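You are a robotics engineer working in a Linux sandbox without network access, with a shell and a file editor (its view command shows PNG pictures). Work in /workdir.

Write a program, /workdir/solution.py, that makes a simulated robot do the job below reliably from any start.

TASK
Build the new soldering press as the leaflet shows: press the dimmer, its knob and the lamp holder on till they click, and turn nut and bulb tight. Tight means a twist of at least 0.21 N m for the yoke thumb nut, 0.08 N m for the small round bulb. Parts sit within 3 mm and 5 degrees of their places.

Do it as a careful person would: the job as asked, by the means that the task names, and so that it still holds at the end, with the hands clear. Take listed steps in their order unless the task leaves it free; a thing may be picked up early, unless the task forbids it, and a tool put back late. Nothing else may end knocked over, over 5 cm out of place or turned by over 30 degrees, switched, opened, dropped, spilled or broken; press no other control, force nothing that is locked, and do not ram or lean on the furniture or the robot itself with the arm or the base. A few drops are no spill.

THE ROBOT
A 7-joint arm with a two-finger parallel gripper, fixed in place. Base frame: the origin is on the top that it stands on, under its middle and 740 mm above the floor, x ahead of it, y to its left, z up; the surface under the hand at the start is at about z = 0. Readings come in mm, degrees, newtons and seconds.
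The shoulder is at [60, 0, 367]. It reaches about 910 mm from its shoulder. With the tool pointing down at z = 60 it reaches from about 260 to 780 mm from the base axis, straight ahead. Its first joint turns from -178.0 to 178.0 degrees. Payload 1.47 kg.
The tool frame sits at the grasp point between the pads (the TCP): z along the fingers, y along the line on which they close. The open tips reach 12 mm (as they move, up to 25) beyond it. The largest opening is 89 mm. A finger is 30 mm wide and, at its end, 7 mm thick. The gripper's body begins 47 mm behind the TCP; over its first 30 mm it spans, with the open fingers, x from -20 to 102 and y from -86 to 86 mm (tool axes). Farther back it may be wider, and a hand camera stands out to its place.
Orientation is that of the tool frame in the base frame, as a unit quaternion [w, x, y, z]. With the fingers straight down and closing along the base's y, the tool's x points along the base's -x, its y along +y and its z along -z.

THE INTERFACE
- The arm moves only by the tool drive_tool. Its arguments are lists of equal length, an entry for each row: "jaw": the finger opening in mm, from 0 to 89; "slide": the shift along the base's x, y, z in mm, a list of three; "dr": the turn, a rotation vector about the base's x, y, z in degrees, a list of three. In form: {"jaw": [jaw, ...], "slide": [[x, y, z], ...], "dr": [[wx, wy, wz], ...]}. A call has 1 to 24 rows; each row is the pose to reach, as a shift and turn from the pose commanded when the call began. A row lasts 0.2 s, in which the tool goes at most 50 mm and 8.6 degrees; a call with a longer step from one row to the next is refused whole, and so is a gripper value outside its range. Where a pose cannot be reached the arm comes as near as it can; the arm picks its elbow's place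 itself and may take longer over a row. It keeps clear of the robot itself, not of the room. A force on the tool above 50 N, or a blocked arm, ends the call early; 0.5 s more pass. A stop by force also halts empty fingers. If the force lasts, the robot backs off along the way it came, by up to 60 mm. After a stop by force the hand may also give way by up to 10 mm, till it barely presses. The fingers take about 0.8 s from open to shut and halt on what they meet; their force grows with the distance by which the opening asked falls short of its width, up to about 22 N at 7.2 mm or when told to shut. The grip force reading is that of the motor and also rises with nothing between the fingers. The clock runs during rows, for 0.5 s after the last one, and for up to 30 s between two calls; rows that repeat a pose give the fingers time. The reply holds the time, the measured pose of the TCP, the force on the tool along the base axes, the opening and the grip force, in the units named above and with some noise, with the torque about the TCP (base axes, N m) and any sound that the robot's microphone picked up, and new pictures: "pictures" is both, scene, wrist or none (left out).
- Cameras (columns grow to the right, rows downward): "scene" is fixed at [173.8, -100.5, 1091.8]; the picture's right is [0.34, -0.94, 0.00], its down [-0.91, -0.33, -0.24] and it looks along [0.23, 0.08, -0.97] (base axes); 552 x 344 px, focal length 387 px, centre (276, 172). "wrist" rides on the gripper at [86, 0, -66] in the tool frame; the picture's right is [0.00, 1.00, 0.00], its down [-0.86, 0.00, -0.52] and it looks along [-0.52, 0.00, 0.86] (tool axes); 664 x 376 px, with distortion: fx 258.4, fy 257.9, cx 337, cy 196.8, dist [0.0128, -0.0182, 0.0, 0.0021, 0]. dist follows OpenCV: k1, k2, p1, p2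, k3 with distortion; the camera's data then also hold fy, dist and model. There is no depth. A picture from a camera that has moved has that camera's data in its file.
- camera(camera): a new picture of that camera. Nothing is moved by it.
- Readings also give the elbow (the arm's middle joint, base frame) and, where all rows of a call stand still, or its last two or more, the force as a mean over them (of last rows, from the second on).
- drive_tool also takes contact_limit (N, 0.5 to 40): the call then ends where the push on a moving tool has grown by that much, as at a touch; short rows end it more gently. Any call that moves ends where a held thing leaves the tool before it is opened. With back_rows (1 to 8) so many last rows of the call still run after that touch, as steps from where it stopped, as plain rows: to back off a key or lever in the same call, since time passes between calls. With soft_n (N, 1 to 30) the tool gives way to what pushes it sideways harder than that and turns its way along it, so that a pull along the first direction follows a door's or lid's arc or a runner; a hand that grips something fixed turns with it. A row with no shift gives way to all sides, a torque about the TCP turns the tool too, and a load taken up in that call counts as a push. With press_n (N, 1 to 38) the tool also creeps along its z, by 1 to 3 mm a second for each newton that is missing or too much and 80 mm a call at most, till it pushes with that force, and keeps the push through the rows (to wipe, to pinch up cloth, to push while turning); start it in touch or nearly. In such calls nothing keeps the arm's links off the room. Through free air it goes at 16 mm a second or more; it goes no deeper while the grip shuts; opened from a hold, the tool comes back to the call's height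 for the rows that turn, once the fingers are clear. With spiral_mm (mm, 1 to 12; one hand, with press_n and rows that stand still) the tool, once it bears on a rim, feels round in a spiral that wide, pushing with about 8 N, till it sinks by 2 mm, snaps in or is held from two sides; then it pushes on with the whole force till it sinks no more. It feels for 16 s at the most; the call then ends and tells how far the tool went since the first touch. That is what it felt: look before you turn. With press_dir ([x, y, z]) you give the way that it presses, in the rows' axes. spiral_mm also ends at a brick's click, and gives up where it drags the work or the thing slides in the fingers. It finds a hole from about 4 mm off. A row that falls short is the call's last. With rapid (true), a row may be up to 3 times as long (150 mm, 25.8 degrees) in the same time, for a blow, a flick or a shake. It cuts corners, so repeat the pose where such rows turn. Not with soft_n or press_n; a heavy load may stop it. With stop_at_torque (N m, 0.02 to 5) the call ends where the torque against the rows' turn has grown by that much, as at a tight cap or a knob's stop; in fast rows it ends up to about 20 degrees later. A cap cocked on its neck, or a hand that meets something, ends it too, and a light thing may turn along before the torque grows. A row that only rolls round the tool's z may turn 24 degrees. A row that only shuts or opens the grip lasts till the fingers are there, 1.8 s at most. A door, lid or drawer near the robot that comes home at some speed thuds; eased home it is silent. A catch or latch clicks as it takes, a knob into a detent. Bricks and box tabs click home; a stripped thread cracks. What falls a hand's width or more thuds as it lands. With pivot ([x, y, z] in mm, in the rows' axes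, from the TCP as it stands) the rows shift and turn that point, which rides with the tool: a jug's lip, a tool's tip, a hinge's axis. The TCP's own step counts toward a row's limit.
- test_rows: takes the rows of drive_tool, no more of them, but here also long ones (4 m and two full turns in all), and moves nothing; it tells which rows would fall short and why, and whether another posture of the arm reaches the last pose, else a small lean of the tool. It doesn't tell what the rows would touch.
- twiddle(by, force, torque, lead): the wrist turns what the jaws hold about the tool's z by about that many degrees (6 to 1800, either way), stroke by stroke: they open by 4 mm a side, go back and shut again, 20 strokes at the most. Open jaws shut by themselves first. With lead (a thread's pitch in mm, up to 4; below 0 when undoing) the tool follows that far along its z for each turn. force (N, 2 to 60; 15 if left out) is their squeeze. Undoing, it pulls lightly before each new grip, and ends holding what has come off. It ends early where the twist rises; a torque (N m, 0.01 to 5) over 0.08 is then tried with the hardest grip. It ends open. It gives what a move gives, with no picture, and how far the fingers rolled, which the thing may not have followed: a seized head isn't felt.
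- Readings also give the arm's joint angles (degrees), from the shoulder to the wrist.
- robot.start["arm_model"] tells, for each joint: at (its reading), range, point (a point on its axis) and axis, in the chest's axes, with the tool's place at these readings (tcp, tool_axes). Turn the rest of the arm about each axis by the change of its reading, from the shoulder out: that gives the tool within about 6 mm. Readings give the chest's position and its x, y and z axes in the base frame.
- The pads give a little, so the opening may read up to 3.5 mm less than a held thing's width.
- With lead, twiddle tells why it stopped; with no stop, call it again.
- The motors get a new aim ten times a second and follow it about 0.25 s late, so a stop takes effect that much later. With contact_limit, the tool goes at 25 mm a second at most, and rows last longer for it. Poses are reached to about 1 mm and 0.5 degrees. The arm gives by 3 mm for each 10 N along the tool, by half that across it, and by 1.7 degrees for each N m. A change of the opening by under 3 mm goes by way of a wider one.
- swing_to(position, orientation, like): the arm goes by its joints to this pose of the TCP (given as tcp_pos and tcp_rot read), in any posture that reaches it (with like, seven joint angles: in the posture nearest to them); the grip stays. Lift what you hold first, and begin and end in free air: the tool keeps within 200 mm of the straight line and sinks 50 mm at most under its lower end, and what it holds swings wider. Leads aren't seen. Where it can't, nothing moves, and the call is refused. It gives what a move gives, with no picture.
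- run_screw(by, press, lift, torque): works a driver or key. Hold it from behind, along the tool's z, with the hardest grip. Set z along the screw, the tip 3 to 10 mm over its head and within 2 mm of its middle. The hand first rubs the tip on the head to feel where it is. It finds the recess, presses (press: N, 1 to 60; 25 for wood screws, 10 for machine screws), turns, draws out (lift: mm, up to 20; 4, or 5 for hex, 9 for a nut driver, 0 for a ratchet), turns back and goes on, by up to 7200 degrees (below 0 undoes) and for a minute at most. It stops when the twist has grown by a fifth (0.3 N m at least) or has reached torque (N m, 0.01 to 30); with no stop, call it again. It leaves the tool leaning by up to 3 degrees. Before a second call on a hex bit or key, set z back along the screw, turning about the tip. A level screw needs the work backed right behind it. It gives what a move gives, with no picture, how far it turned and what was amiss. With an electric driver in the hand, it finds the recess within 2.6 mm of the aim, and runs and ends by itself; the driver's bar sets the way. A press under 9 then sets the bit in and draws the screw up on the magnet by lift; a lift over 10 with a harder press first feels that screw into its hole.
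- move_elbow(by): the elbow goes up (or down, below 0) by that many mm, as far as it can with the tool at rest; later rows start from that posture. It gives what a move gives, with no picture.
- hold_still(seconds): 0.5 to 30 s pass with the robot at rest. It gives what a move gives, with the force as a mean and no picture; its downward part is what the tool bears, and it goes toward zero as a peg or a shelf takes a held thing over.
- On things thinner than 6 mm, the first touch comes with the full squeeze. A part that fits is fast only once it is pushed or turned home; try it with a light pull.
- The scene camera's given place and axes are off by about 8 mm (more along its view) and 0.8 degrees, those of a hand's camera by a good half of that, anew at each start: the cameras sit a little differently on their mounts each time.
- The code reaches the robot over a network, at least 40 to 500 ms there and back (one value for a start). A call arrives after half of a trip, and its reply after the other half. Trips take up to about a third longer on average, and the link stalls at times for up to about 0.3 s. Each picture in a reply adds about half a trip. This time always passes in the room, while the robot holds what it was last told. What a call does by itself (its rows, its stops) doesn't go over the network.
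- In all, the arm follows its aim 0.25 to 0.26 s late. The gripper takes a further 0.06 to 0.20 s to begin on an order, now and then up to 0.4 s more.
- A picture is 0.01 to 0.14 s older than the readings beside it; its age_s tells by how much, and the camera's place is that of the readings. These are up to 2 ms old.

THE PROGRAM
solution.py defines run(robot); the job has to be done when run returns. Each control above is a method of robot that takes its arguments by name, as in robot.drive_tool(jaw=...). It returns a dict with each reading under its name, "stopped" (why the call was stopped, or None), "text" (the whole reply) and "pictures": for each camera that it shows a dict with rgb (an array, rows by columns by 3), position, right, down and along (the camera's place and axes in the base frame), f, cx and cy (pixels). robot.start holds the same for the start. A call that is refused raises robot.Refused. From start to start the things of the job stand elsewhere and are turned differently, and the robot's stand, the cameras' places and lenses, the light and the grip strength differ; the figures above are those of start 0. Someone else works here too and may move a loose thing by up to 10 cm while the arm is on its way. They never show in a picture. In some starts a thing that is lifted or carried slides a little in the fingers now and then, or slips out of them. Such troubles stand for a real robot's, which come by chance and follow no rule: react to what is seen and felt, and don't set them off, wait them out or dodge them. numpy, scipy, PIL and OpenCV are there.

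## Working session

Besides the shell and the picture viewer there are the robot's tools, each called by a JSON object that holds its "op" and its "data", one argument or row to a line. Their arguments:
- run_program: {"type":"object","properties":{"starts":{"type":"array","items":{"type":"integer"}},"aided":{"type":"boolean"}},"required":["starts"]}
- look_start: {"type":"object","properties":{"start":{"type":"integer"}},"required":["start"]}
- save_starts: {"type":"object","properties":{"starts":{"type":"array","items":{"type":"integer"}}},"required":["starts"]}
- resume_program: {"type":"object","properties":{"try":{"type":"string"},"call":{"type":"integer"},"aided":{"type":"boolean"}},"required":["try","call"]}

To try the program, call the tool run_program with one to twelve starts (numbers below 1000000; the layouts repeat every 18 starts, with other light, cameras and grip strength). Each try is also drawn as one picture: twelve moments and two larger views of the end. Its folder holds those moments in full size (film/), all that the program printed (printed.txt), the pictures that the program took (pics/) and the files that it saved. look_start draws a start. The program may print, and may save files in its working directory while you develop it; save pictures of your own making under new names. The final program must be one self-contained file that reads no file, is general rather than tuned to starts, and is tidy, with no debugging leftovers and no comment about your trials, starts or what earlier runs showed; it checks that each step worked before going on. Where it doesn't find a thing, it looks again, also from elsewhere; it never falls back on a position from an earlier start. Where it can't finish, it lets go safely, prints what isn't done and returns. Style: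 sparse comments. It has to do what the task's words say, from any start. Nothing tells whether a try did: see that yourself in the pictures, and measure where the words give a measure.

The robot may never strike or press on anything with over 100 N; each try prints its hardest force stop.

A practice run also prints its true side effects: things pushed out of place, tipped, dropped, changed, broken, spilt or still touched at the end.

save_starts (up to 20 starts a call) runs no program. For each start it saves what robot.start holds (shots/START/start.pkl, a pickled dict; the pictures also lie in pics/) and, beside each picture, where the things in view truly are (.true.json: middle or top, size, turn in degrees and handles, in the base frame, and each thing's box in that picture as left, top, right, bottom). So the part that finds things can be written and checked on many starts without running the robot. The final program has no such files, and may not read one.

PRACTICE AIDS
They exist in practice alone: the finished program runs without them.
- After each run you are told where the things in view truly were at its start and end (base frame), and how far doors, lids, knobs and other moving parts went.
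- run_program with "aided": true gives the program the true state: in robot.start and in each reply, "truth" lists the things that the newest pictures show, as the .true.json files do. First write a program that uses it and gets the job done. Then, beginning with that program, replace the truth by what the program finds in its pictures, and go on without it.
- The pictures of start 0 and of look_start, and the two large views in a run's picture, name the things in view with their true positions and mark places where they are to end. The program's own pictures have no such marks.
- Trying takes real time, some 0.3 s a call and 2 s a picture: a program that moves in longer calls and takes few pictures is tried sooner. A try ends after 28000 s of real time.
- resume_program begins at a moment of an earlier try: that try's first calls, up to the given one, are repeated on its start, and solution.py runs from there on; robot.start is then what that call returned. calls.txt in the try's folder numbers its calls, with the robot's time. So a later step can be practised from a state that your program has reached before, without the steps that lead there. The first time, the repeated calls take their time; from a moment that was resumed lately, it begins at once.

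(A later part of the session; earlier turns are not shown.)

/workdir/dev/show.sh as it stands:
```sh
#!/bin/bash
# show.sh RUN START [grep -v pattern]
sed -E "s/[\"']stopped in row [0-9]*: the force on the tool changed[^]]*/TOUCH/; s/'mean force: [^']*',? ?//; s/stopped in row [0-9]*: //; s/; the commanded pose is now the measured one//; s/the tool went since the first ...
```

{"op": "run_program", "data": {
  "starts": [0,12,7,14,3,10],
  "aided": true
}}

```text
start 0: the program ran to its end; ended at 539 s after 418 calls; force stops 0; side effects: none; picture: runs/019_start0/film.png
truly, at the start (base frame, mm): pegged anvil middle [452.0, -175.0, 19.0], turned -51.0 degrees; plug nest middle [540.0, -206.0, 6.0], turned 63.0 degrees; guide rod middle [284.0, 242.0, 103.0], turned -47.0 degrees; nylon spacer middle [193.0, 156.0, 43.0], turned -47.0 degrees; return spring middle [237.0, 197.0, 50.0], turned -47.0 degrees; guide rod middle [322.0, 201.0, 103.0], turned -47.0 degrees; nylon spacer middle [231.0, 115.0, 43.0], turned -47.0 degrees; return spring middle [275.0, 156.0, 50.0], turned -47.0 degrees; pine carriage middle [487.0, 119.0, 17.0], turned -34.0 degrees; top yoke middle [598.0, 5.0, 6.0], turned -6.0 degrees; heat guard middle [530.0, -129.0, 16.0], turned -160.0 degrees; press iron middle [357.0, 273.0, 138.0], turned -47.0 degrees; yoke thumb nut middle [341.0, -141.0, 8.0], turned -97.0 degrees; dimmer unit middle [441.0, -282.0, 16.0], turned 96.0 degrees; heat knob middle [396.0, 178.0, 9.0], turned -141.0 degrees; plug-in lamp holder middle [535.0, -265.0, 21.0], turned -106.0 degrees
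truly, at the end (base frame, mm): pegged anvil middle [373.0, -43.0, 39.0], turned 135.0 degrees; plug nest middle [373.0, -43.0, 56.0], turned 135.0 degrees; guide rod middle [284.0, 242.0, 103.0], turned -47.0 degrees; return spring middle [237.0, 197.0, 50.0], turned -47.0 degrees; guide rod middle [322.0, 201.0, 103.0], turned -47.0 degrees; return spring middle [275.0, 156.0, 50.0], turned -47.0 degrees; pine carriage middle [487.0, 119.0, 17.0], turned -34.0 degrees; top yoke middle [598.0, 5.0, 6.0], turned -6.0 degrees; heat guard middle [535.0, -129.0, 16.0], turned -165.0 degrees; press iron middle [357.0, 273.0, 138.0], turned -47.0 degrees; yoke thumb nut middle [341.0, -141.0, 8.0], turned -97.0 degrees; dimmer unit middle [319.0, 15.0, 36.0], turned -45.0 degrees; heat knob middle [311.0, 7.0, 49.0], turned 161.0 degrees; plug-in lamp holder middle [432.0, -101.0, 43.0], turned -135.0 degrees; small round bulb middle [523.0, -179.0, 19.0], turned -120.0 degrees; new press base middle [399.0, -18.0, 115.0], turned -45.0 degrees
wall 594 cpu 44 calls 419
, right rod, left spacer, right spacer, left spring, right spring, carriage, yoke, nut, guard, iron

start 12: the program ran to its end; ended at 7864 s after 5408 calls; force stops 0; side effects: none; picture: runs/019_start12/film.png
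truly, at the start (base frame, mm): pegged anvil middle [277.0, -183.0, 19.0], turned 61.0 degrees; plug nest middle [509.0, 103.0, 6.0], turned -14.0 degrees; guide rod middle [338.0, 152.0, 103.0], turned -36.0 degrees; nylon spacer middle [265.0, 50.0, 43.0], turned -36.0 degrees; return spring middle [300.0, 99.0, 50.0], turned -36.0 degrees; guide rod middle [384.0, 119.0, 103.0], turned -36.0 degrees; nylon spacer middle [311.0, 17.0, 43.0], turned -36.0 degrees; return spring middle [346.0, 66.0, 50.0], turned -36.0 degrees; pine carriage middle [609.0, 6.0, 17.0], turned 160.0 degrees; top yoke middle [440.0, -260.0, 6.0], turned 127.0 degrees; heat guard middle [677.0, -70.0, 16.0], turned 131.0 degrees; press iron middle [405.0, 196.0, 138.0], turned -36.0 degrees; yoke thumb nut middle [377.0, -177.0, 8.0], turned 147.0 degrees; dimmer unit middle [495.0, -377.0, 16.0], turned -116.0 degrees; heat knob middle [583.0, -245.0, 9.0], turned 30.0 degrees; plug-in lamp holder middle [634.0, -146.0, 21.0], turned -28.0 degrees
truly, at the end (base frame, mm): pegged anvil middle [447.0, -114.0, 39.0], turned -44.0 degrees; plug nest middle [448.0, -114.0, 56.0], turned -44.0 degrees; guide rod middle [338.0, 152.0, 103.0], turned -36.0 degrees; nylon spacer middle [265.0, 50.0, 43.0], turned -36.0 degrees; return spring middle [300.0, 99.0, 50.0], turned -36.0 degrees; guide rod middle [384.0, 119.0, 103.0], turned -36.0 degrees; nylon spacer middle [311.0, 17.0, 43.0], turned -36.0 degrees; return spring middle [346.0, 66.0, 50.0], turned -36.0 degrees; pine carriage middle [609.0, 6.0, 17.0], turned 160.0 degrees; top yoke middle [440.0, -260.0, 6.0], turned 127.0 degrees; heat guard middle [677.0, -70.0, 16.0], turned 131.0 degrees; press iron middle [405.0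, 196.0, 138.0], turned -36.0 degrees; yoke thumb nut middle [377.0, -177.0, 8.0], turned 147.0 degrees; dimmer unit middle [391.0, -57.0, 36.0], turned -44.0 degrees; heat knob middle [383.0, -65.0, 49.0], turned 46.0 degrees; plug-in lamp holder middle [506.0, -171.0, 44.0], turned 16.0 degrees
wall 7877 cpu 184 calls 5409
, right rod, left spacer, right spacer, left spring, right spring, carriage, yoke, nut, guard, iron

start 7: the program ran to its end; ended at 12962 s after 8257 calls; force stops 0; side effects: none; picture: runs/019_start7/film.png
truly, at the start (base frame, mm): pegged anvil middle [599.0, 78.0, 19.0], turned 145.0 degrees; plug nest middle [293.0, 167.0, 6.0], turned -110.0 degrees; guide rod middle [713.0, 379.0, 103.0], turned -141.0 degrees; nylon spacer middle [635.0, 477.0, 43.0], turned -141.0 degrees; return spring middle [672.0, 430.0, 50.0], turned -141.0 degrees; guide rod middle [669.0, 344.0, 103.0], turned -141.0 degrees; nylon spacer middle [591.0, 442.0, 43.0], turned -141.0 degrees; return spring middle [629.0, 395.0, 50.0], turned -141.0 degrees; pine carriage middle [666.0, 156.0, 17.0], turned -139.0 degrees; top yoke middle [372.0, 338.0, 6.0], turned 23.0 degrees; heat guard middle [209.0, 188.0, 16.0], turned 102.0 degrees; press iron middle [738.0, 303.0, 138.0], turned -141.0 degrees; yoke thumb nut middle [341.0, 75.0, 8.0], turned -148.0 degrees; dimmer unit middle [453.0, 11.0, 16.0], turned -100.0 degrees; heat knob middle [544.0, -18.0, 9.0], turned -79.0 degrees; plug-in lamp holder middle [526.0, 49.0, 21.0], turned 131.0 degrees
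truly, at the end (base frame, mm): pegged anvil middle [489.0, 228.0, 39.0], turned 44.0 degrees; plug nest middle [489.0, 228.0, 56.0], turned -135.0 degrees; guide rod middle [713.0, 379.0, 103.0], turned -141.0 degrees; nylon spacer middle [635.0, 477.0, 43.0], turned -141.0 degrees; return spring middle [672.0, 430.0, 50.0], turned -141.0 degrees; guide rod middle [669.0, 344.0, 103.0], turned -141.0 degrees; nylon spacer middle [591.0, 442.0, 43.0], turned -141.0 degrees; return spring middle [629.0, 395.0, 50.0], turned -141.0 degrees; pine carriage middle [666.0, 156.0, 17.0], turned -139.0 degrees; top yoke middle [372.0, 338.0, 6.0], turned 23.0 degrees; heat guard middle [209.0, 188.0, 16.0], turned 102.0 degrees; press iron middle [738.0, 303.0, 138.0], turned -141.0 degrees; yoke thumb nut middle [341.0, 75.0, 8.0], turned -148.0 degrees; dimmer unit middle [547.0, 283.0, 36.0], turned -135.0 degrees; heat knob middle [539.0, 291.0, 49.0], turned -38.0 degrees; plug-in lamp holder middle [431.0, 171.0, 43.0], turned -38.0 degrees
wall 11849 cpu 270 calls 8258
, right rod, left spacer, right spacer, left spring, right spring, carriage, yoke, nut, guard, iron

start 14: the program ran to its end; ended at 243 s after 177 calls; force stops 0; side effects: none; picture: runs/019_start14/film.png
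truly, at the start (base frame, mm): pegged anvil middle [533.0, -467.0, 19.0], turned -73.0 degrees; plug nest middle [598.0, -293.0, 6.0], turned -1.0 degrees; guide rod middle [343.0, 91.0, 103.0], turned -61.0 degrees; nylon spacer middle [234.0, 30.0, 43.0], turned -61.0 degrees; return spring middle [286.0, 59.0, 50.0], turned -61.0 degrees; guide rod middle [370.0, 42.0, 103.0], turned -61.0 degrees; nylon spacer middle [261.0, -19.0, 43.0], turned -61.0 degrees; return spring middle [314.0, 10.0, 50.0], turned -61.0 degrees; pine carriage middle [528.0, 16.0, 17.0], turned -45.0 degrees; top yoke middle [614.0, -90.0, 6.0], turned -34.0 degrees; heat guard middle [649.0, -352.0, 16.0], turned -110.0 degrees; press iron middle [422.0, 103.0, 138.0], turned -61.0 degrees; yoke thumb nut middle [608.0, -423.0, 8.0], turned -99.0 degrees; dimmer unit middle [349.0, -293.0, 16.0], turned -3.0 degrees; heat knob middle [684.0, -171.0, 9.0], turned -45.0 degrees; plug-in lamp holder middle [583.0, -516.0, 18.0], turned 50.0 degrees
truly, at the end (base frame, mm): pegged anvil middle [270.0, -344.0, 19.0], turned -45.0 degrees; plug nest middle [270.0, -344.0, 36.0], turned -45.0 degrees; guide rod middle [343.0, 91.0, 103.0], turned -61.0 degrees; nylon spacer middle [234.0, 30.0, 43.0], turned -61.0 degrees; return spring middle [286.0, 59.0, 50.0], turned -61.0 degrees; guide rod middle [370.0, 42.0, 103.0], turned -61.0 degrees; nylon spacer middle [261.0, -19.0, 43.0], turned -61.0 degrees; return spring middle [314.0, 10.0, 50.0], turned -61.0 degrees; pine carriage middle [528.0, 16.0, 17.0], turned -45.0 degrees; top yoke middle [614.0, -90.0, 6.0], turned -34.0 degrees; heat guard middle [649.0, -352.0, 16.0], turned -110.0 degrees; press iron middle [422.0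, 103.0, 138.0], turned -61.0 degrees; yoke thumb nut middle [608.0, -423.0, 8.0], turned -99.0 degrees; dimmer unit middle [334.0, -260.0, 16.0], turned -1.0 degrees; heat knob middle [684.0, -171.0, 9.0], turned -45.0 degrees; plug-in lamp holder middle [583.0, -516.0, 18.0], turned 50.0 degrees
wall 261 cpu 23 calls 178
s not have enough dimensions (has 0, gufunc core with signature (n?,k),(k,m?)->(n?,m?) requires 1)

start 3: the program ran to its end; ended at 4323 s after 3015 calls; force stops 0; side effects: none; picture: runs/019_start3/film.png
truly, at the start (base frame, mm): pegged anvil middle [584.0, -294.0, 19.0], turned -29.0 degrees; plug nest middle [523.0, -407.0, 6.0], turned -47.0 degrees; guide rod middle [351.0, 120.0, 103.0], turned -45.0 degrees; nylon spacer middle [262.0, 32.0, 43.0], turned -45.0 degrees; return spring middle [305.0, 74.0, 50.0], turned -45.0 degrees; guide rod middle [390.0, 81.0, 103.0], turned -45.0 degrees; nylon spacer middle [302.0, -8.0, 43.0], turned -45.0 degrees; return spring middle [344.0, 35.0, 50.0], turned -45.0 degrees; pine carriage middle [545.0, 29.0, 17.0], turned -44.0 degrees; top yoke middle [698.0, -124.0, 6.0], turned -37.0 degrees; heat guard middle [447.0, -244.0, 16.0], turned -179.0 degrees; press iron middle [423.0, 154.0, 138.0], turned -45.0 degrees; yoke thumb nut middle [635.0, -18.0, 8.0], turned -128.0 degrees; dimmer unit middle [631.0, -259.0, 16.0], turned 47.0 degrees; heat knob middle [660.0, -211.0, 9.0], turned -35.0 degrees; plug-in lamp holder middle [552.0, -357.0, 18.0], turned -42.0 degrees
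truly, at the end (base frame, mm): pegged anvil middle [479.0, -150.0, 39.0], turned -45.0 degrees; plug nest middle [479.0, -150.0, 56.0], turned 135.0 degrees; guide rod middle [351.0, 120.0, 103.0], turned -45.0 degrees; nylon spacer middle [262.0, 32.0, 43.0], turned -45.0 degrees; return spring middle [305.0, 74.0, 50.0], turned -45.0 degrees; guide rod middle [390.0, 81.0, 103.0], turned -45.0 degrees; nylon spacer middle [302.0, -8.0, 43.0], turned -45.0 degrees; return spring middle [344.0, 35.0, 50.0], turned -45.0 degrees; pine carriage middle [545.0, 29.0, 17.0], turned -44.0 degrees; top yoke middle [698.0, -124.0, 6.0], turned -37.0 degrees; heat guard middle [447.0, -244.0, 16.0], turned -179.0 degrees; press iron middle [423.0, 154.0, 138.0], turned -45.0 degrees; yoke thumb nut middle [635.0, -18.0, 8.0], turned -128.0 degrees; dimmer unit middle [425.0, -92.0, 36.0], turned -45.0 degrees; heat knob middle [417.0, -100.0, 49.0], turned 85.0 degrees; plug-in lamp holder middle [530.0, -183.0, 49.0], turned -82.0 degrees
wall 4476 cpu 113 calls 3016
, right rod, left spacer, right spacer, left spring, right spring, carriage, yoke, nut, guard, iron

start 10: the program ran to its end; ended at 11909 s after 8042 calls; force stops 0; side effects: none; picture: runs/019_start10/film.png
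truly, at the start (base frame, mm): pegged anvil middle [169.0, -227.0, 19.0], turned 75.0 degrees; plug nest middle [390.0, -131.0, 6.0], turned -87.0 degrees; guide rod middle [742.0, -331.0, 103.0], turned -172.0 degrees; nylon spacer middle [725.0, -207.0, 43.0], turned -172.0 degrees; return spring middle [733.0, -266.0, 50.0], turned -172.0 degrees; guide rod middle [686.0, -338.0, 103.0], turned -172.0 degrees; nylon spacer middle [669.0, -214.0, 43.0], turned -172.0 degrees; return spring middle [677.0, -274.0, 50.0], turned -172.0 degrees; pine carriage middle [549.0, -440.0, 17.0], turned -178.0 degrees; top yoke middle [402.0, -445.0, 6.0], turned 175.0 degrees; heat guard middle [152.0, -271.0, 16.0], turned -123.0 degrees; press iron middle [724.0, -409.0, 138.0], turned -172.0 degrees; yoke thumb nut middle [302.0, -471.0, 8.0], turned -150.0 degrees; dimmer unit middle [267.0, -265.0, 16.0], turned 166.0 degrees; heat knob middle [306.0, -165.0, 9.0], turned 148.0 degrees; plug-in lamp holder middle [370.0, -368.0, 18.0], turned 0.0 degrees
truly, at the end (base frame, mm): pegged anvil middle [456.0, -236.0, 39.0], turned 0.0 degrees; plug nest middle [456.0, -237.0, 56.0], turned -179.0 degrees; guide rod middle [742.0, -331.0, 103.0], turned -172.0 degrees; nylon spacer middle [725.0, -207.0, 43.0], turned -172.0 degrees; return spring middle [733.0, -266.0, 50.0], turned -172.0 degrees; guide rod middle [686.0, -338.0, 103.0], turned -172.0 degrees; nylon spacer middle [669.0, -214.0, 43.0], turned -172.0 degrees; return spring middle [677.0, -274.0, 50.0], turned -172.0 degrees; pine carriage middle [549.0, -440.0, 17.0], turned -178.0 degrees; top yoke middle [402.0, -445.0, 6.0], turned 175.0 degrees; heat guard middle [152.0, -271.0, 16.0], turned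 -123.0 degrees; press iron middle [724.0, -409.0, 138.0], turned -172.0 degrees; yoke thumb nut middle [302.0, -471.0, 8.0], turned -150.0 degrees; dimmer unit middle [536.0, -237.0, 36.0], turned -180.0 degrees; heat knob middle [536.0, -226.0, 49.0], turned 12.0 degrees; plug-in lamp holder middle [374.0, -236.0, 43.0], turned -126.0 degrees
wall 11005 cpu 265 calls 8043
, right rod, left spacer, right spacer, left spring, right spring, carriage, yoke, nut, guard, iron
```

```bash
cd /workdir; dev/show.sh 19 7 | sed -n 1,125p | cut -c1-170
```

```text
21/25s found anvil 0.91 nest 1.00 dimmer 0.87 knob 1.09 holder 0.79 bulb 1.09 carriage 1.16 yoke 1.16 nut 1.07 guard 0.81
33/57s ===== anvil
42/70s close anvil 2 score 0.81 support 0.57 n 324 (1.1 1.4) [1.0 0.0]
42/70s plan anvil slant 10 hold 0.9 take 0.1 ahead 0.5  [0.0 4.5 40.7]
46/76s before anvil score 0.79 support 0.66 n 166 (0.6 0.5) (0.3 0.1)
50/83s closed 40.4 40 25.1 [0.0 0.1 0.3]
51/83s in hand anvil n 141 0.30 [0.0 -0.2 -0.1] -0.3 0.30 [0.0 -0.2 -0.1] -0.3
56/97s refit base 0.62 n 575 [-0.4 -0.0 0.5] [-0.1 0.0 -0.3]
56/97s in hand anvil n 139 0.43 [-1.6 -0.5 -0.6] 0.1 0.53 [-3.3 -0.1 1.3] 1.3
61/104s   at [-1.4 -1.0 8.2] F [-0.7 -0.8 -2.0] touch
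63/108s   at [-0.6 0.4 8.0] F [0.1 0.3 -2.3] touch
65/111s   at [0.4 -0.1 7.1] F [-0.8 0.3 -2.2] touch
67/114s   at [-0.6 -0.3 7.6] F [0.7 -0.6 -2.9] touch
69/117s   at [0.1 0.6 7.8] F [-0.3 0.6 -2.5] touch
71/120s   at [-0.6 -1.5 7.8] F [0.5 0.0 -2.8] touch
73/124s   at [1.3 -0.3 0.4] F [0.7 0.2 -2.5] touch
79/131s seated? anvil score 0.62 support 0.57 n 292 [0.4 -0.3 -0.4] tilt 0.9
79/131s ===== nest
85/139s close nest 2 score 0.98 support 0.64 n 335 (0.3 1.0) [1.0 0.3]
85/139s plan nest slant 0 hold 2.3 take 1.3 ahead 0.8  [0.0 0.0 30.1]
89/144s before nest score 0.88 support 0.66 n 146 (0.4 0.8) (0.1 0.6)
94/152s closed 25.8 26 25.1 [0.1 0.1 0.1]
95/152s in hand nest n 105 0.44 [-0.2 0.0 -0.0] -0.2 0.44 [-0.2 0.0 -0.0] -0.2
100/158s refit base 0.67 n 613 [0.1 0.2 0.0] [-0.1 0.0 0.3]
100/158s in hand nest n 105 0.39 [0.3 0.0 0.2] -0.0 0.41 [0.1 0.0 0.5] -0.9
100/158s refit anvil 0.44 n 78 [-0.1 -0.1 -0.0] [0.0 -0.0 -0.1]
109/169s   at [0.4 -0.3 7.8] F [-0.4 0.1 -0.5] touch
111/172s   at [-0.6 -0.8 7.7] F [-0.5 -0.4 1.3] touch
113/177s   at [0.1 1.1 -0.2] F [-1.5 0.5 1.3] touch
121/190s seated? nest score 0.86 support 0.58 n 305 [0.3 0.1 -0.3] tilt 0.1
121/190s ===== dimmer
128/198s close dimmer 2 score 1.02 support 0.64 n 375 (1.5 3.0) [1.0 0.4]
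128/198s plan dimmer slant 0 hold 2.1 take 0.2 ahead 0.6  [0.0 0.0 34.1]
132/206s before dimmer score 0.78 support 0.64 n 215 (1.7 1.9) (0.3 0.9)
135/212s closed 54.2 54 24.8 [0.3 0.0 0.2]
136/212s in hand dimmer n 190 0.33 [0.0 0.4 0.1] 0.2 0.33 [0.0 0.4 0.1] 0.2
141/222s refit base 0.70 n 321 [0.5 -0.0 -0.1] [-0.0 -0.1 0.1]
141/222s in hand dimmer n 190 0.38 [-0.6 0.5 -0.2] -0.2 0.44 [-1.4 0.5 1.1] -2.2
145/228s   at [-0.4 0.6 6.2] F [-0.1 -0.9 0.2] touch
147/232s   at [0.1 -0.4 5.5] F [-0.3 -0.3 -1.9] touch
149/235s   at [0.5 -0.1 0.9] F [0.4 -0.4 1.2] touch
150/238s HEARD snap in drive_tool
150/238s press 8 [-2.9 -2.2 7.1] clicks 1 of 1
158/249s seated? dimmer score 0.87 support 0.64 n 357 [-0.5 0.2 -0.8] tilt 0.5
158/249s ===== knob
166/263s close knob 2 score 0.89 support 0.63 n 156 (0.7 0.9) [1.0 0.4]
166/263s plan knob slant 0 hold 1.6 take 0.9 ahead 1.0  [0.0 0.0 29.5]
171/272s before knob score 0.65 support 0.54 n 93 (0.9 0.1) (0.7 0.3)
174/277s closed 22.0 22 25.2 [-0.0 0.4 -0.1]
175/277s in hand knob n 64 0.31 [-0.1 0.1 -0.1] -0.0 0.31 [-0.1 0.1 -0.1] -0.0
180/289s refit base 0.64 n 592 [-0.2 -0.1 0.1] [0.0 0.0 -0.0]
180/289s in hand knob n 62 0.13 [0.2 -0.1 0.2] 0.0 0.30 [1.3 0.1 0.2] 7.7
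180/289s refit dimmer 0.54 n 141 [0.3 -0.3 0.1] [-0.1 0.2 0.2]
184/296s refit base 0.68 n 449 [-0.2 -0.1 -0.0] [-0.0 0.0 -0.1]
184/296s in hand knob n 59 0.19 [-0.6 -0.0 -0.7] -0.0 0.55 [-3.0 -0.1 1.1] -7.3
184/296s refit dimmer 0.50 n 92 [-0.3 -0.4 0.1] [0.1 -0.1 -0.5]
186/298s refit base 0.69 n 426 [-0.1 -0.2 0.1] [0.0 0.0 0.1]
186/298s in hand knob n 62 0.55 [0.3 -0.0 0.1] -0.0 0.55 [0.6 -0.0 -0.1] -0.4
186/298s refit dimmer 0.57 n 76 [-0.0 0.3 0.1] [-0.1 -0.0 0.2]
195/310s   at [0.8 1.5 2.1] F [2.2 -1.1 -1.6] touch
196/312s HEARD snap, pop in drive_tool
196/312s press 8 [-1.1 -4.5 6.7] clicks 1 of 2
197/315s press 12 [-2.4 -5.2 11.4] clicks 1 of 2
198/317s press 16 [-4.1 -6.8 15.7] clicks 1 of 2
204/325s seated? knob score 0.68 support 0.53 n 186 [0.0 0.6 0.3] tilt 1.5
209/333s before knob score 0.53 support 0.50 n 92 (0.8 0.3) (0.8 0.3)
213/339s closed 21.5 22 24.6 [-0.2 -0.0 0.0]
214/342s press 8 [-3.4 -2.2 8.0] clicks 1 of 2
215/344s press 12 [-5.2 -3.3 11.5] clicks 1 of 2
216/346s press 16 [-6.6 -4.5 15.9] clicks 1 of 2
222/356s before dimmer score 0.65 support 0.61 n 139 (1.6 1.7) (1.6 1.7)
231/367s HEARD snap in drive_tool
231/367s closed 54.5 54 24.8 [-3.3 0.1 2.4]
232/370s press 8 [-6.2 -1.1 7.2] clicks 2 of 3
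233/372s press 12 [-7.4 -2.1 11.9] clicks 2 of 3
234/375s press 16 [-9.6 -3.4 15.9] clicks 2 of 3
236/378s ===== holder
244/391s close holder 2 score 0.93 support 0.74 n 270 (0.5 0.8) [1.0 -0.0]
244/391s plan holder slant 0 hold 1.0 take 0.0 ahead 0.2  [0.0 0.0 47.1]
250/400s before holder score 0.77 support 0.72 n 150 (2.4 0.1) (0.5 1.1)
254/407s closed 36.2 36 24.1 [-0.1 -0.1 0.2]
255/407s in hand holder n 149 0.46 [-0.0 0.1 -0.5] 0.0 0.46 [-0.0 0.1 -0.5] 0.0
260/415s refit base 0.66 n 533 [-0.3 -0.0 0.0] [0.0 -0.0 -0.2]
260/415s in hand holder n 149 0.66 [0.2 0.0 -0.2] -0.1 0.66 [0.5 0.0 -0.4] -0.1
268/426s   at [0.3 0.3 2.3] F [-1.6 -0.7 0.2] touch
269/429s HEARD snap in drive_tool
269/429s press 8 [-4.0 -1.3 7.6] clicks 3 of 3
276/437s seated? holder score 0.86 support 0.74 n 303 [0.6 0.5 0.8] tilt 0.7
276/437s ===== bulb
285/450s close bulb 2 score 0.99 support 0.69 n 169 (3.2 3.5) [1.0 0.6]
285/450s plan bulb slant 0 hold 4.0 take 0.0 ahead 0.1  [0.0 0.0 61.8]
291/464s before bulb score 0.52 support 0.45 n 86 (0.3 0.6) (0.7 0.8)
296/473s closed 44.4 44.6 25.0 [-0.1 -0.0 0.1]
297/473s in hand bulb n 94 0.22 [-0.2 -0.2 -0.2] -0.2 0.22 [-0.2 -0.2 -0.2] -0.2
302/484s refit base 0.74 n 496 [0.2 -0.0 -0.0] [-0.0 -0.0 0.1]
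302/484s in hand bulb n 94 0.34 [-0.3 -0.1 -0.1] -0.1 0.47 [-1.8 -0.2 1.3] -0.1
302/484s refit holder 0.65 n 120 [0.2 -0.6 0.2] [0.1 -0.0 0.0]
304/489s   at [-0.4 -0.4 15.5] F [1.0 -1.4 0.2] touch
306/491s   at [-0.3 -1.5 16.4] F [0.0 0.1 0.7] touch
308/494s   at [1.1 -0.3 15.7] F [0.8 -0.2 0.6] touch
310/497s   at [-0.8 0.8 12.0] F [0.4 0.2 0.7] 
317/506s seated? bulb score 0.94 support 0.66 n 160 [0.2 -0.1 7.0] tilt 1.0
328/522s HEARD pop in drive_tool
328/522s grip 44.5 4.0 [-0.0 0.6 0.1] [0.0 0.0 1.2] stroke 150.0
333/531s turned twist 0.002 [-0.3 0.2 0.3] [-0.1 0.2 1.0] clicks 2
335/532s    follow 0.60 [-0.3 0.1 5.4] [-0.6 0.7 6.8]
341/541s before holder score 0.83 support 0.58 n 106 (2.3 0.9) (2.3 0.9)
348/550s HEARD snap in drive_tool
348/550s closed 34.7 36 25.3 [-1.8 -0.3 0.4]
349/552s press 8 [-5.0 -1.8 7.7] clicks 3 of 4
350/555s press 12 [-6.2 -2.6 12.0] clicks 3 of 4
351/557s press 16 [-6.9 -3.1 15.6] clicks 3 of 4
363/576s HEARD pop in drive_tool
363/576s grip 44.6 4.8 [0.3 -0.5 0.5] [0.0 -0.3 -0.0] stroke 150.0
368/585s turned twist -0.020 [0.2 -0.1 -0.1] [-0.3 -0.5 -0.0] clicks 2
370/586s    follow 0.16 [-0.3 0.1 3.9] [-0.2 -0.1 6.4]
376/595s before holder score 0.84 support 0.59 n 105 (0.8 0.9) (0.8 0.9)
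382/604s HEARD snap in drive_tool
382/604s closed 35.9 36 24.9 [1.8 0.0 0.4]
383/606s press 8 [0.5 -0.7 7.8] clicks 3 of 4
384/609s press 12 [-0.6 -0.9 11.4] clicks 3 of 4
385/611s press 16 [-2.0 -1.5 16.0] clicks 3 of 4
395/628s HEARD pop in drive_tool
395/628s grip 44.4 5.9 [0.0 -1.6 0.7] [-0.3 0.1 0.5] stroke 150.0
400/638s turned twist -0.005 [0.5 -0.7 0.7] [-0.2 -0.0 1.2] clicks 2
```

```bash
cd /workdir && ls -la runs/019_start7 | head -12; for s in 12 10 3; do echo == $s; dev/show.sh 19 $s | awk '/===== bulb/{f=1} f' | grep -E "HEARD|grip|turned|follow|bulb:|seated" | head -42 | cut -c1-130; done
```

```text
total 208844
drwxr-xr-x  4 agent agent      4096 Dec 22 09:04 .
drwxr-xr-x 47 agent agent      4096 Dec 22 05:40 ..
-rw-r--r--  1 agent agent    202698 Jan  1  1970 calls.txt
drwxr-xr-x  2 agent agent      4096 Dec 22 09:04 film
-rw-r--r--  1 agent agent   1604851 Jan  1  1970 film.png
-rw-r--r--  1 agent agent 211362612 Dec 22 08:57 log.pkl
-rw-r--r--  1 agent agent    392395 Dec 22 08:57 marks.pkl
-rw-r--r--  1 agent agent    121698 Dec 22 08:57 notes.txt
drwxr-xr-x  2 agent agent     36864 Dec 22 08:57 pics
-rw-r--r--  1 agent agent       131 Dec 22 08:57 printed.txt
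-rw-r--r--  1 agent agent     96904 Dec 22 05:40 solution.py
== 12
337/501s seated? bulb score 1.01 support 0.58 n 147 [-0.3 -0.0 7.7] tilt 0.5
346/513s grip 44.2 10.6 [0.1 0.0 0.5] [-0.4 -0.1 -0.1] stroke 150.0
347/517s HEARD pop in swing_to
351/522s turned twist 0.028 [0.2 -0.1 0.6] [-0.8 -0.8 0.5] clicks 2
353/523s    follow 0.36 [-0.6 -0.2 6.2] [-0.6 -0.3 7.9]
367/542s HEARD snap in drive_tool
383/564s HEARD pop in drive_tool
383/564s grip 45.0 4.7 [-0.6 0.3 0.1] [-0.1 0.4 0.3] stroke 150.0
388/573s turned twist -0.028 [-0.5 -0.2 0.6] [0.1 0.9 0.7] clicks 2
390/574s    follow 0.31 [-0.6 -0.2 4.7] [-0.2 -0.3 6.9]
399/589s HEARD snap in drive_tool
bulb: no clear way
409/604s seated? bulb score 1.01 support 0.57 n 159 [0.6 -1.1 5.2] tilt 1.6
418/616s grip 44.0 3.5 [-0.4 0.4 0.2] [-0.3 0.0 -0.2] stroke 150.0
419/620s HEARD pop in swing_to
423/625s turned twist 0.000 [0.4 -0.0 0.7] [0.2 0.4 0.3] clicks 2
425/626s    follow 0.42 [0.7 -2.0 3.7] [0.6 -2.0 5.1]
435/642s HEARD snap in drive_tool
444/656s grip 44.5 4.7 [0.4 -0.1 0.3] [0.4 -0.2 -1.1] stroke 150.0
445/661s HEARD pop in swing_to
449/666s turned twist 0.005 [-0.0 0.2 0.1] [0.3 -0.6 -0.2] clicks 2
451/668s    follow 0.34 [0.7 -2.0 2.2] [0.8 -1.5 4.5]
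462/685s HEARD snap in drive_tool
478/706s HEARD pop in drive_tool
478/706s grip 44.4 4.0 [0.5 -0.4 0.2] [-0.3 0.2 1.3] stroke 150.0
483/715s turned twist -0.003 [0.4 0.3 2.2] [-0.4 -0.1 2.0] clicks 2
485/716s    follow 0.15 [0.7 -2.0 0.7] [0.8 -1.7 3.0]
494/731s HEARD snap in drive_tool
510/751s grip 44.1 4.2 [0.3 -0.0 0.4] [-0.0 -0.8 0.5] stroke 150.0
511/755s HEARD pop in swing_to
515/760s turned twist -0.013 [-0.2 0.2 0.3] [-0.2 -0.6 0.8] clicks 2
517/761s    follow 0.16 [0.7 -2.0 0.0] [0.8 -1.8 0.8]
528/778s HEARD snap in drive_tool
541/796s grip 44.2 3.8 [0.6 -0.1 0.2] [0.3 -0.2 0.2] stroke 150.0
542/800s HEARD pop in swing_to
546/805s turned twist -0.013 [0.1 0.2 0.4] [0.4 -0.4 0.6] clicks 2
548/806s    follow 0.18 [0.7 -2.0 -0.0] [0.7 -2.0 0.0]
565/828s HEARD snap in drive_tool
581/848s HEARD pop in drive_tool
581/848s grip 43.9 3.2 [0.1 -0.5 0.4] [-0.2 -0.1 0.4] stroke 150.0
586/857s turned twist -0.003 [-0.1 0.3 0.9] [0.2 -0.5 0.9] clicks 2
588/858s    follow 0.18 [0.7 -2.0 0.0] [0.8 -1.7 2.7]
== 10
333/517s seated? bulb score 0.89 support 0.60 n 159 [-0.3 0.3 7.3] tilt 0.7
341/530s grip 44.0 3.2 [0.3 0.3 0.2] [0.4 0.1 -0.1] stroke 150.0
342/534s HEARD pop in swing_to
346/538s turned twist 0.007 [-0.3 -0.1 0.3] [0.2 -0.4 0.3] clicks 2
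348/540s    follow 0.57 [-0.0 0.0 5.8] [-0.0 -0.1 7.3]
358/555s HEARD snap in drive_tool
367/570s HEARD pop in drive_tool
367/570s grip 44.7 4.1 [-0.2 -0.0 0.6] [0.2 0.1 0.3] stroke 150.0
372/579s turned twist 0.018 [-0.2 -0.3 0.6] [-0.2 0.2 0.8] clicks 2
374/581s    follow 0.41 [-0.0 0.0 4.3] [0.5 -0.4 6.7]
384/596s HEARD snap in drive_tool
394/612s grip 44.9 3.1 [-0.0 -0.0 -0.2] [-0.9 -0.4 0.3] stroke 150.0
395/616s HEARD pop in swing_to
399/621s turned twist 0.000 [-0.2 -0.0 1.3] [-1.0 -0.9 0.6] clicks 2
401/622s    follow 0.40 [-0.0 0.0 2.8] [0.3 -0.3 6.6]
414/640s HEARD snap in drive_tool
430/661s grip 44.0 3.1 [-0.6 -0.2 0.2] [0.5 -0.7 0.1] stroke 150.0
431/665s HEARD pop in swing_to
435/670s turned twist 0.015 [-0.6 -0.1 1.2] [0.7 -0.9 0.6] clicks 2
437/671s    follow 0.52 [-0.0 0.0 1.3] [0.0 -0.2 5.7]
450/688s HEARD snap in drive_tool
460/705s HEARD pop in drive_tool
460/705s grip 44.3 10.2 [-0.5 -0.1 0.2] [-0.0 0.2 -0.0] stroke 150.0
465/714s turned twist -0.003 [-0.0 0.1 0.2] [-0.0 -0.1 0.6] clicks 2
467/715s    follow 0.29 [-0.0 0.0 0.0] [-0.3 0.1 4.0]
479/732s HEARD snap in drive_tool
494/753s HEARD pop in drive_tool
494/753s grip 44.7 3.8 [-0.2 -0.1 0.5] [-0.3 -0.2 0.5] stroke 150.0
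499/761s turned twist 0.003 [-0.5 -0.7 0.4] [-0.0 0.1 1.1] clicks 2
501/762s    follow 0.29 [-0.0 0.0 0.0] [-0.1 0.1 3.8]
515/781s HEARD snap in drive_tool
524/796s grip 44.1 4.7 [-0.9 -1.1 0.3] [-0.5 -0.6 0.2] stroke 150.0
525/800s HEARD pop in swing_to
529/805s turned twist 0.020 [-0.4 -0.3 1.3] [-0.5 -1.3 1.1] clicks 2
531/806s    follow 0.20 [-0.0 0.0 0.0] [-0.3 0.1 3.8]
541/822s HEARD snap in drive_tool
550/838s HEARD pop in drive_tool
550/838s grip 44.3 6.0 [-0.5 -0.1 0.3] [-0.2 -0.1 0.4] stroke 150.0
555/847s turned twist -0.005 [-0.5 -0.8 0.9] [-0.5 -0.7 1.2] clicks 2
557/848s    follow 0.16 [-0.0 0.0 0.0] [0.1 0.0 -1.9]
567/863s HEARD snap in drive_tool
583/885s HEARD pop in drive_tool
== 3
bulb: the bulb does not go in
bulb: the bulb is not to be seen
618/881s seated? bulb score 1.10 support 0.66 n 146 [0.4 -0.7 7.1] tilt 0.9
624/890s HEARD pop in drive_tool
624/890s grip 44.4 3.1 [0.3 -0.2 0.0] [0.0 -0.3 -0.5] stroke 150.0
629/899s turned twist -0.002 [0.2 0.0 0.2] [0.1 -0.1 -0.6] clicks 2
631/900s    follow 0.44 [0.7 -1.1 5.6] [1.0 -0.9 6.9]
643/916s HEARD snap in drive_tool
662/944s HEARD pop in drive_tool
662/944s grip 44.8 4.6 [0.4 -0.5 0.8] [0.2 -0.6 0.3] stroke 150.0
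667/953s turned twist 0.000 [-0.1 -0.1 0.2] [0.8 -0.6 0.5] clicks 2
669/954s    follow 0.50 [0.7 -1.1 4.1] [0.5 -1.3 6.6]
678/967s HEARD snap in drive_tool
691/990s HEARD pop in drive_tool
691/990s grip 43.9 2.7 [0.6 -0.2 0.1] [-0.0 -0.3 0.0] stroke 150.0
696/999s turned twist 0.005 [0.0 0.2 0.4] [0.2 -0.1 0.7] clicks 2
698/1000s    follow 0.49 [0.7 -1.1 2.6] [0.6 -1.4 8.1]
709/1016s HEARD snap in drive_tool
719/1032s HEARD pop in drive_tool
719/1032s grip 44.4 4.5 [0.7 -0.7 0.0] [0.5 0.2 0.5] stroke 150.0
724/1041s turned twist 0.010 [1.9 0.2 0.5] [0.7 0.4 0.6] clicks 2
726/1042s    follow 0.40 [0.7 -1.1 1.1] [0.5 -1.5 5.2]
736/1056s HEARD snap in drive_tool
753/1083s HEARD pop in drive_tool
753/1083s grip 44.5 4.9 [1.0 -0.3 0.4] [0.5 0.2 0.6] stroke 150.0
758/1092s turned twist -0.015 [0.8 0.1 0.1] [0.4 0.1 0.8] clicks 2
760/1093s    follow 0.45 [0.7 -1.1 0.0] [0.6 -1.3 5.9]
771/1109s HEARD snap in drive_tool
786/1130s HEARD pop in drive_tool
786/1130s grip 43.8 4.3 [0.1 -0.2 0.2] [0.6 -0.2 0.8] stroke 150.0
791/1138s turned twist 0.005 [-0.2 0.2 -0.3] [0.9 -0.7 1.0] clicks 2
793/1140s    follow 0.46 [0.7 -1.1 0.0] [0.4 -1.3 5.9]
801/1151s HEARD snap in drive_tool
820/1180s grip 44.3 3.3 [0.4 -0.3 0.1] [0.4 0.1 0.3] stroke 150.0
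821/1184s HEARD pop in swing_to
825/1188s turned twist -0.005 [-0.0 -0.1 0.3] [0.6 0.4 0.8] clicks 2
827/1190s    follow 0.16 [0.7 -1.1 0.0] [0.7 -1.0 -2.1]
843/1210s HEARD snap in drive_tool
859/1231s grip 44.3 5.0 [-1.0 0.5 0.5] [-0.2 0.1 1.0] stroke 150.0
860/1235s HEARD pop in swing_to
864/1240s turned twist -0.003 [-0.2 0.6 2.2] [-0.2 0.1 1.6] clicks 2
866/1241s    follow 0.08 [0.7 -1.1 0.0] [0.7 -1.1 1.0]
```

```bash
cd /workdir && dev/show.sh 19 14 | cut -c1-170 | tail -48; echo; dev/show.sh 19 0 | awk '/===== bulb/{f=1} f' | cut -c1-170 | head -40
```

```text
137/192s refit base 0.69 n 2847 [0.1 -0.1 -0.1] [0.1 -0.0 0.1]
137/192s seated? anvil score 0.74 support 0.49 n 236 [0.5 -0.4 3.8] tilt 1.1
143/199s seated? anvil score 0.51 support 0.51 n 114 [0.4 -0.8 1.1] tilt 1.2
147/203s seated? anvil score 0.59 support 0.59 n 115 [0.4 -0.2 -0.6] tilt 0.5
147/203s seated? nest score 0.86 support 0.47 n 394 [-0.2 0.0 0.4] tilt 0.5
147/203s ===== anvil
153/210s close anvil 2 score 0.77 support 0.52 n 117 (0.5 0.7) [1.0 20.1]
153/210s seated? anvil score 0.52 support 0.52 n 137 [0.4 -0.5 2.0] tilt 1.3
153/210s plan anvil slant 10 hold 1.3 take 1.8 ahead 1.9  [-5.4 0.0 45.4]
157/215s before anvil score 0.99 support 0.74 n 57 (1.2 1.0) (0.4 0.8)
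161/221s closed 30.0 30 27.5 [0.8 1.1 0.8]
162/221s in hand anvil n 24 0.11 [-0.0 -0.0 -0.0] 0.0 0.11 [-0.0 -0.0 -0.0] 0.0
anvil: the anvil cannot be seated with this grasp
166/227s in hand anvil n 45 0.20 [-0.5 0.0 -0.2] -0.2 0.47 [-3.5 0.2 5.5] -1.8
170/235s ===== anvil
177/242s close anvil 2 score 0.40 support 0.55 n 239 (6.7 1.0) [1.0 0.3]
Traceback (most recent call last):
  File "solution.py", line 2020, in run
    try: _run(L)
         ~~~~^^^
  File "solution.py", line 1953, in run
    builder.build()
    ~~~~~~~~~~~~~^^
  File "solution.py", line 1932, in build
    self.assemble(step)
    ~~~~~~~~~~~~~^^^^^^
  File "solution.py", line 1898, in assemble
    self.mount(step)
    ~~~~~~~~~~^^^^^^
  File "solution.py", line 1880, in mount
    views = self.locate(part)
  File "solution.py", line 1383, in locate
    views += self.look(part.lost_at * (1, 1, 0), 360, lean, views)
             ~~~~~~~~~^^^^^^^^^^^^^^^^^^^^^^^^^^^^^^^^^^^^^^^^^^^^
  File "solution.py", line 1192, in look
    screens, tools, costs = self.screens(subject, self.held), [], []
                            ~~~~~~~~~~~~^^^^^^^^^^^^^^^^^^^^
  File "solution.py", line 1168, in screens
    return ROBOT + [b for thing in self.things.values() if thing not in without for b in thing.blocks]
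                                                                                         ^^^^^^^^^^^^
  File "solution.py", line 328, in blocks
    return [] if self.local is None else moved(self.pose, self.shape.blocks)
                                               ^^^^^^^^^
  File "solution.py", line 313, in pose
    return self.local if self.parent is None else self.parent.pose @ self.local
                                                  ~~~~~~~~~~~~~~~~~^~~~~~~~~~~~
ValueError: matmul: Input operand 0 does not have enough dimensions (has 0, gufunc core with signature (n?,k),(k,m?)->(n?,m?) requires 1)


300/392s ===== bulb
308/399s close bulb 2 score 1.02 support 0.65 n 167 (6.0 7.1) [1.0 0.2]
308/399s plan bulb slant 20 hold 4.0 take 0.4 ahead 0.3  [0.0 3.6 61.2]
313/407s before bulb score 0.47 support 0.46 n 95 (2.8 1.0) (1.9 0.5)
316/412s closed 44.4 44.6 21.6 [0.1 0.3 0.3]
317/412s in hand bulb n 92 0.37 [-0.2 -0.2 0.0] -0.0 0.37 [-0.2 -0.2 0.0] -0.0
322/419s refit base 0.68 n 668 [-0.4 0.3 0.1] [0.0 0.0 -0.0]
322/419s in hand bulb n 90 0.21 [-0.2 0.2 -0.4] -0.0 0.35 [1.5 0.2 -2.2] -6.6
322/419s refit holder 0.56 n 134 [0.2 0.0 0.3] [0.0 0.0 -0.0]
324/421s refit base 0.73 n 670 [0.5 -0.0 -0.0] [0.0 0.0 0.0]
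324/421s in hand bulb n 88 0.29 [-0.1 0.1 -0.1] -0.1 0.30 [-0.7 0.2 0.4] 1.0
324/421s refit holder 0.56 n 125 [0.2 0.7 0.2] [-0.0 -0.1 -0.0]
326/425s   at [-0.3 -0.6 17.8] F [0.0 0.6 1.5] touch
328/427s   at [-0.1 0.1 18.7] F [-0.7 -0.8 -0.4] touch
330/430s   at [0.6 1.5 19.9] F [-1.1 0.3 0.1] touch
332/433s   at [0.5 0.5 19.3] F [-0.3 1.4 -0.4] touch
334/435s   at [0.4 -0.7 18.8] F [-0.6 1.4 0.1] touch
336/438s   at [-0.9 0.5 18.2] F [-1.5 1.4 0.6] touch
338/441s   at [0.0 -0.6 18.0] F [0.2 0.6 0.4] touch
340/444s   at [-0.8 -1.9 12.8] F [0.4 3.4 0.1] 
347/450s seated? bulb score 0.09 support 0.09 n 154 [0.9 -1.2 4.7] tilt 3.2
352/458s seated? bulb score 0.13 support 0.13 n 142 [-0.5 -1.3 -1.3] tilt 2.7
357/468s seated? bulb score 0.11 support 0.10 n 139 [-0.6 -0.4 1.1] tilt 1.4
bulb: the bulb is not in its seat
357/468s ===== bulb
366/479s close bulb 2 score 0.15 support 0.14 n 186 (10.3 1.6) [1.0 62.6]
375/489s found bulb 0.97
382/498s close bulb 2 score 0.94 support 0.66 n 193 (0.1 0.4) [0.2 11.0]
bulb: no grasp fits the bulb
382/498s ===== bulb
390/507s close bulb 2 score 1.01 support 0.66 n 188 (1.1 1.1) [0.2 12.1]
bulb: no grasp fits the bulb
390/507s ===== bulb
398/516s close bulb 2 score 1.01 support 0.67 n 195 (0.8 0.3) [0.2 11.3]
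bulb: no grasp fits the bulb
398/516s ===== bulb
406/524s close bulb 2 score 1.02 support 0.66 n 189 (0.8 0.4) [0.2 12.1]
bulb: no grasp fits the bulb
406/524s ===== bulb
414/533s close bulb 2 score 0.99 support 0.65 n 195 (0.3 0.3) [0.2 11.9]
```

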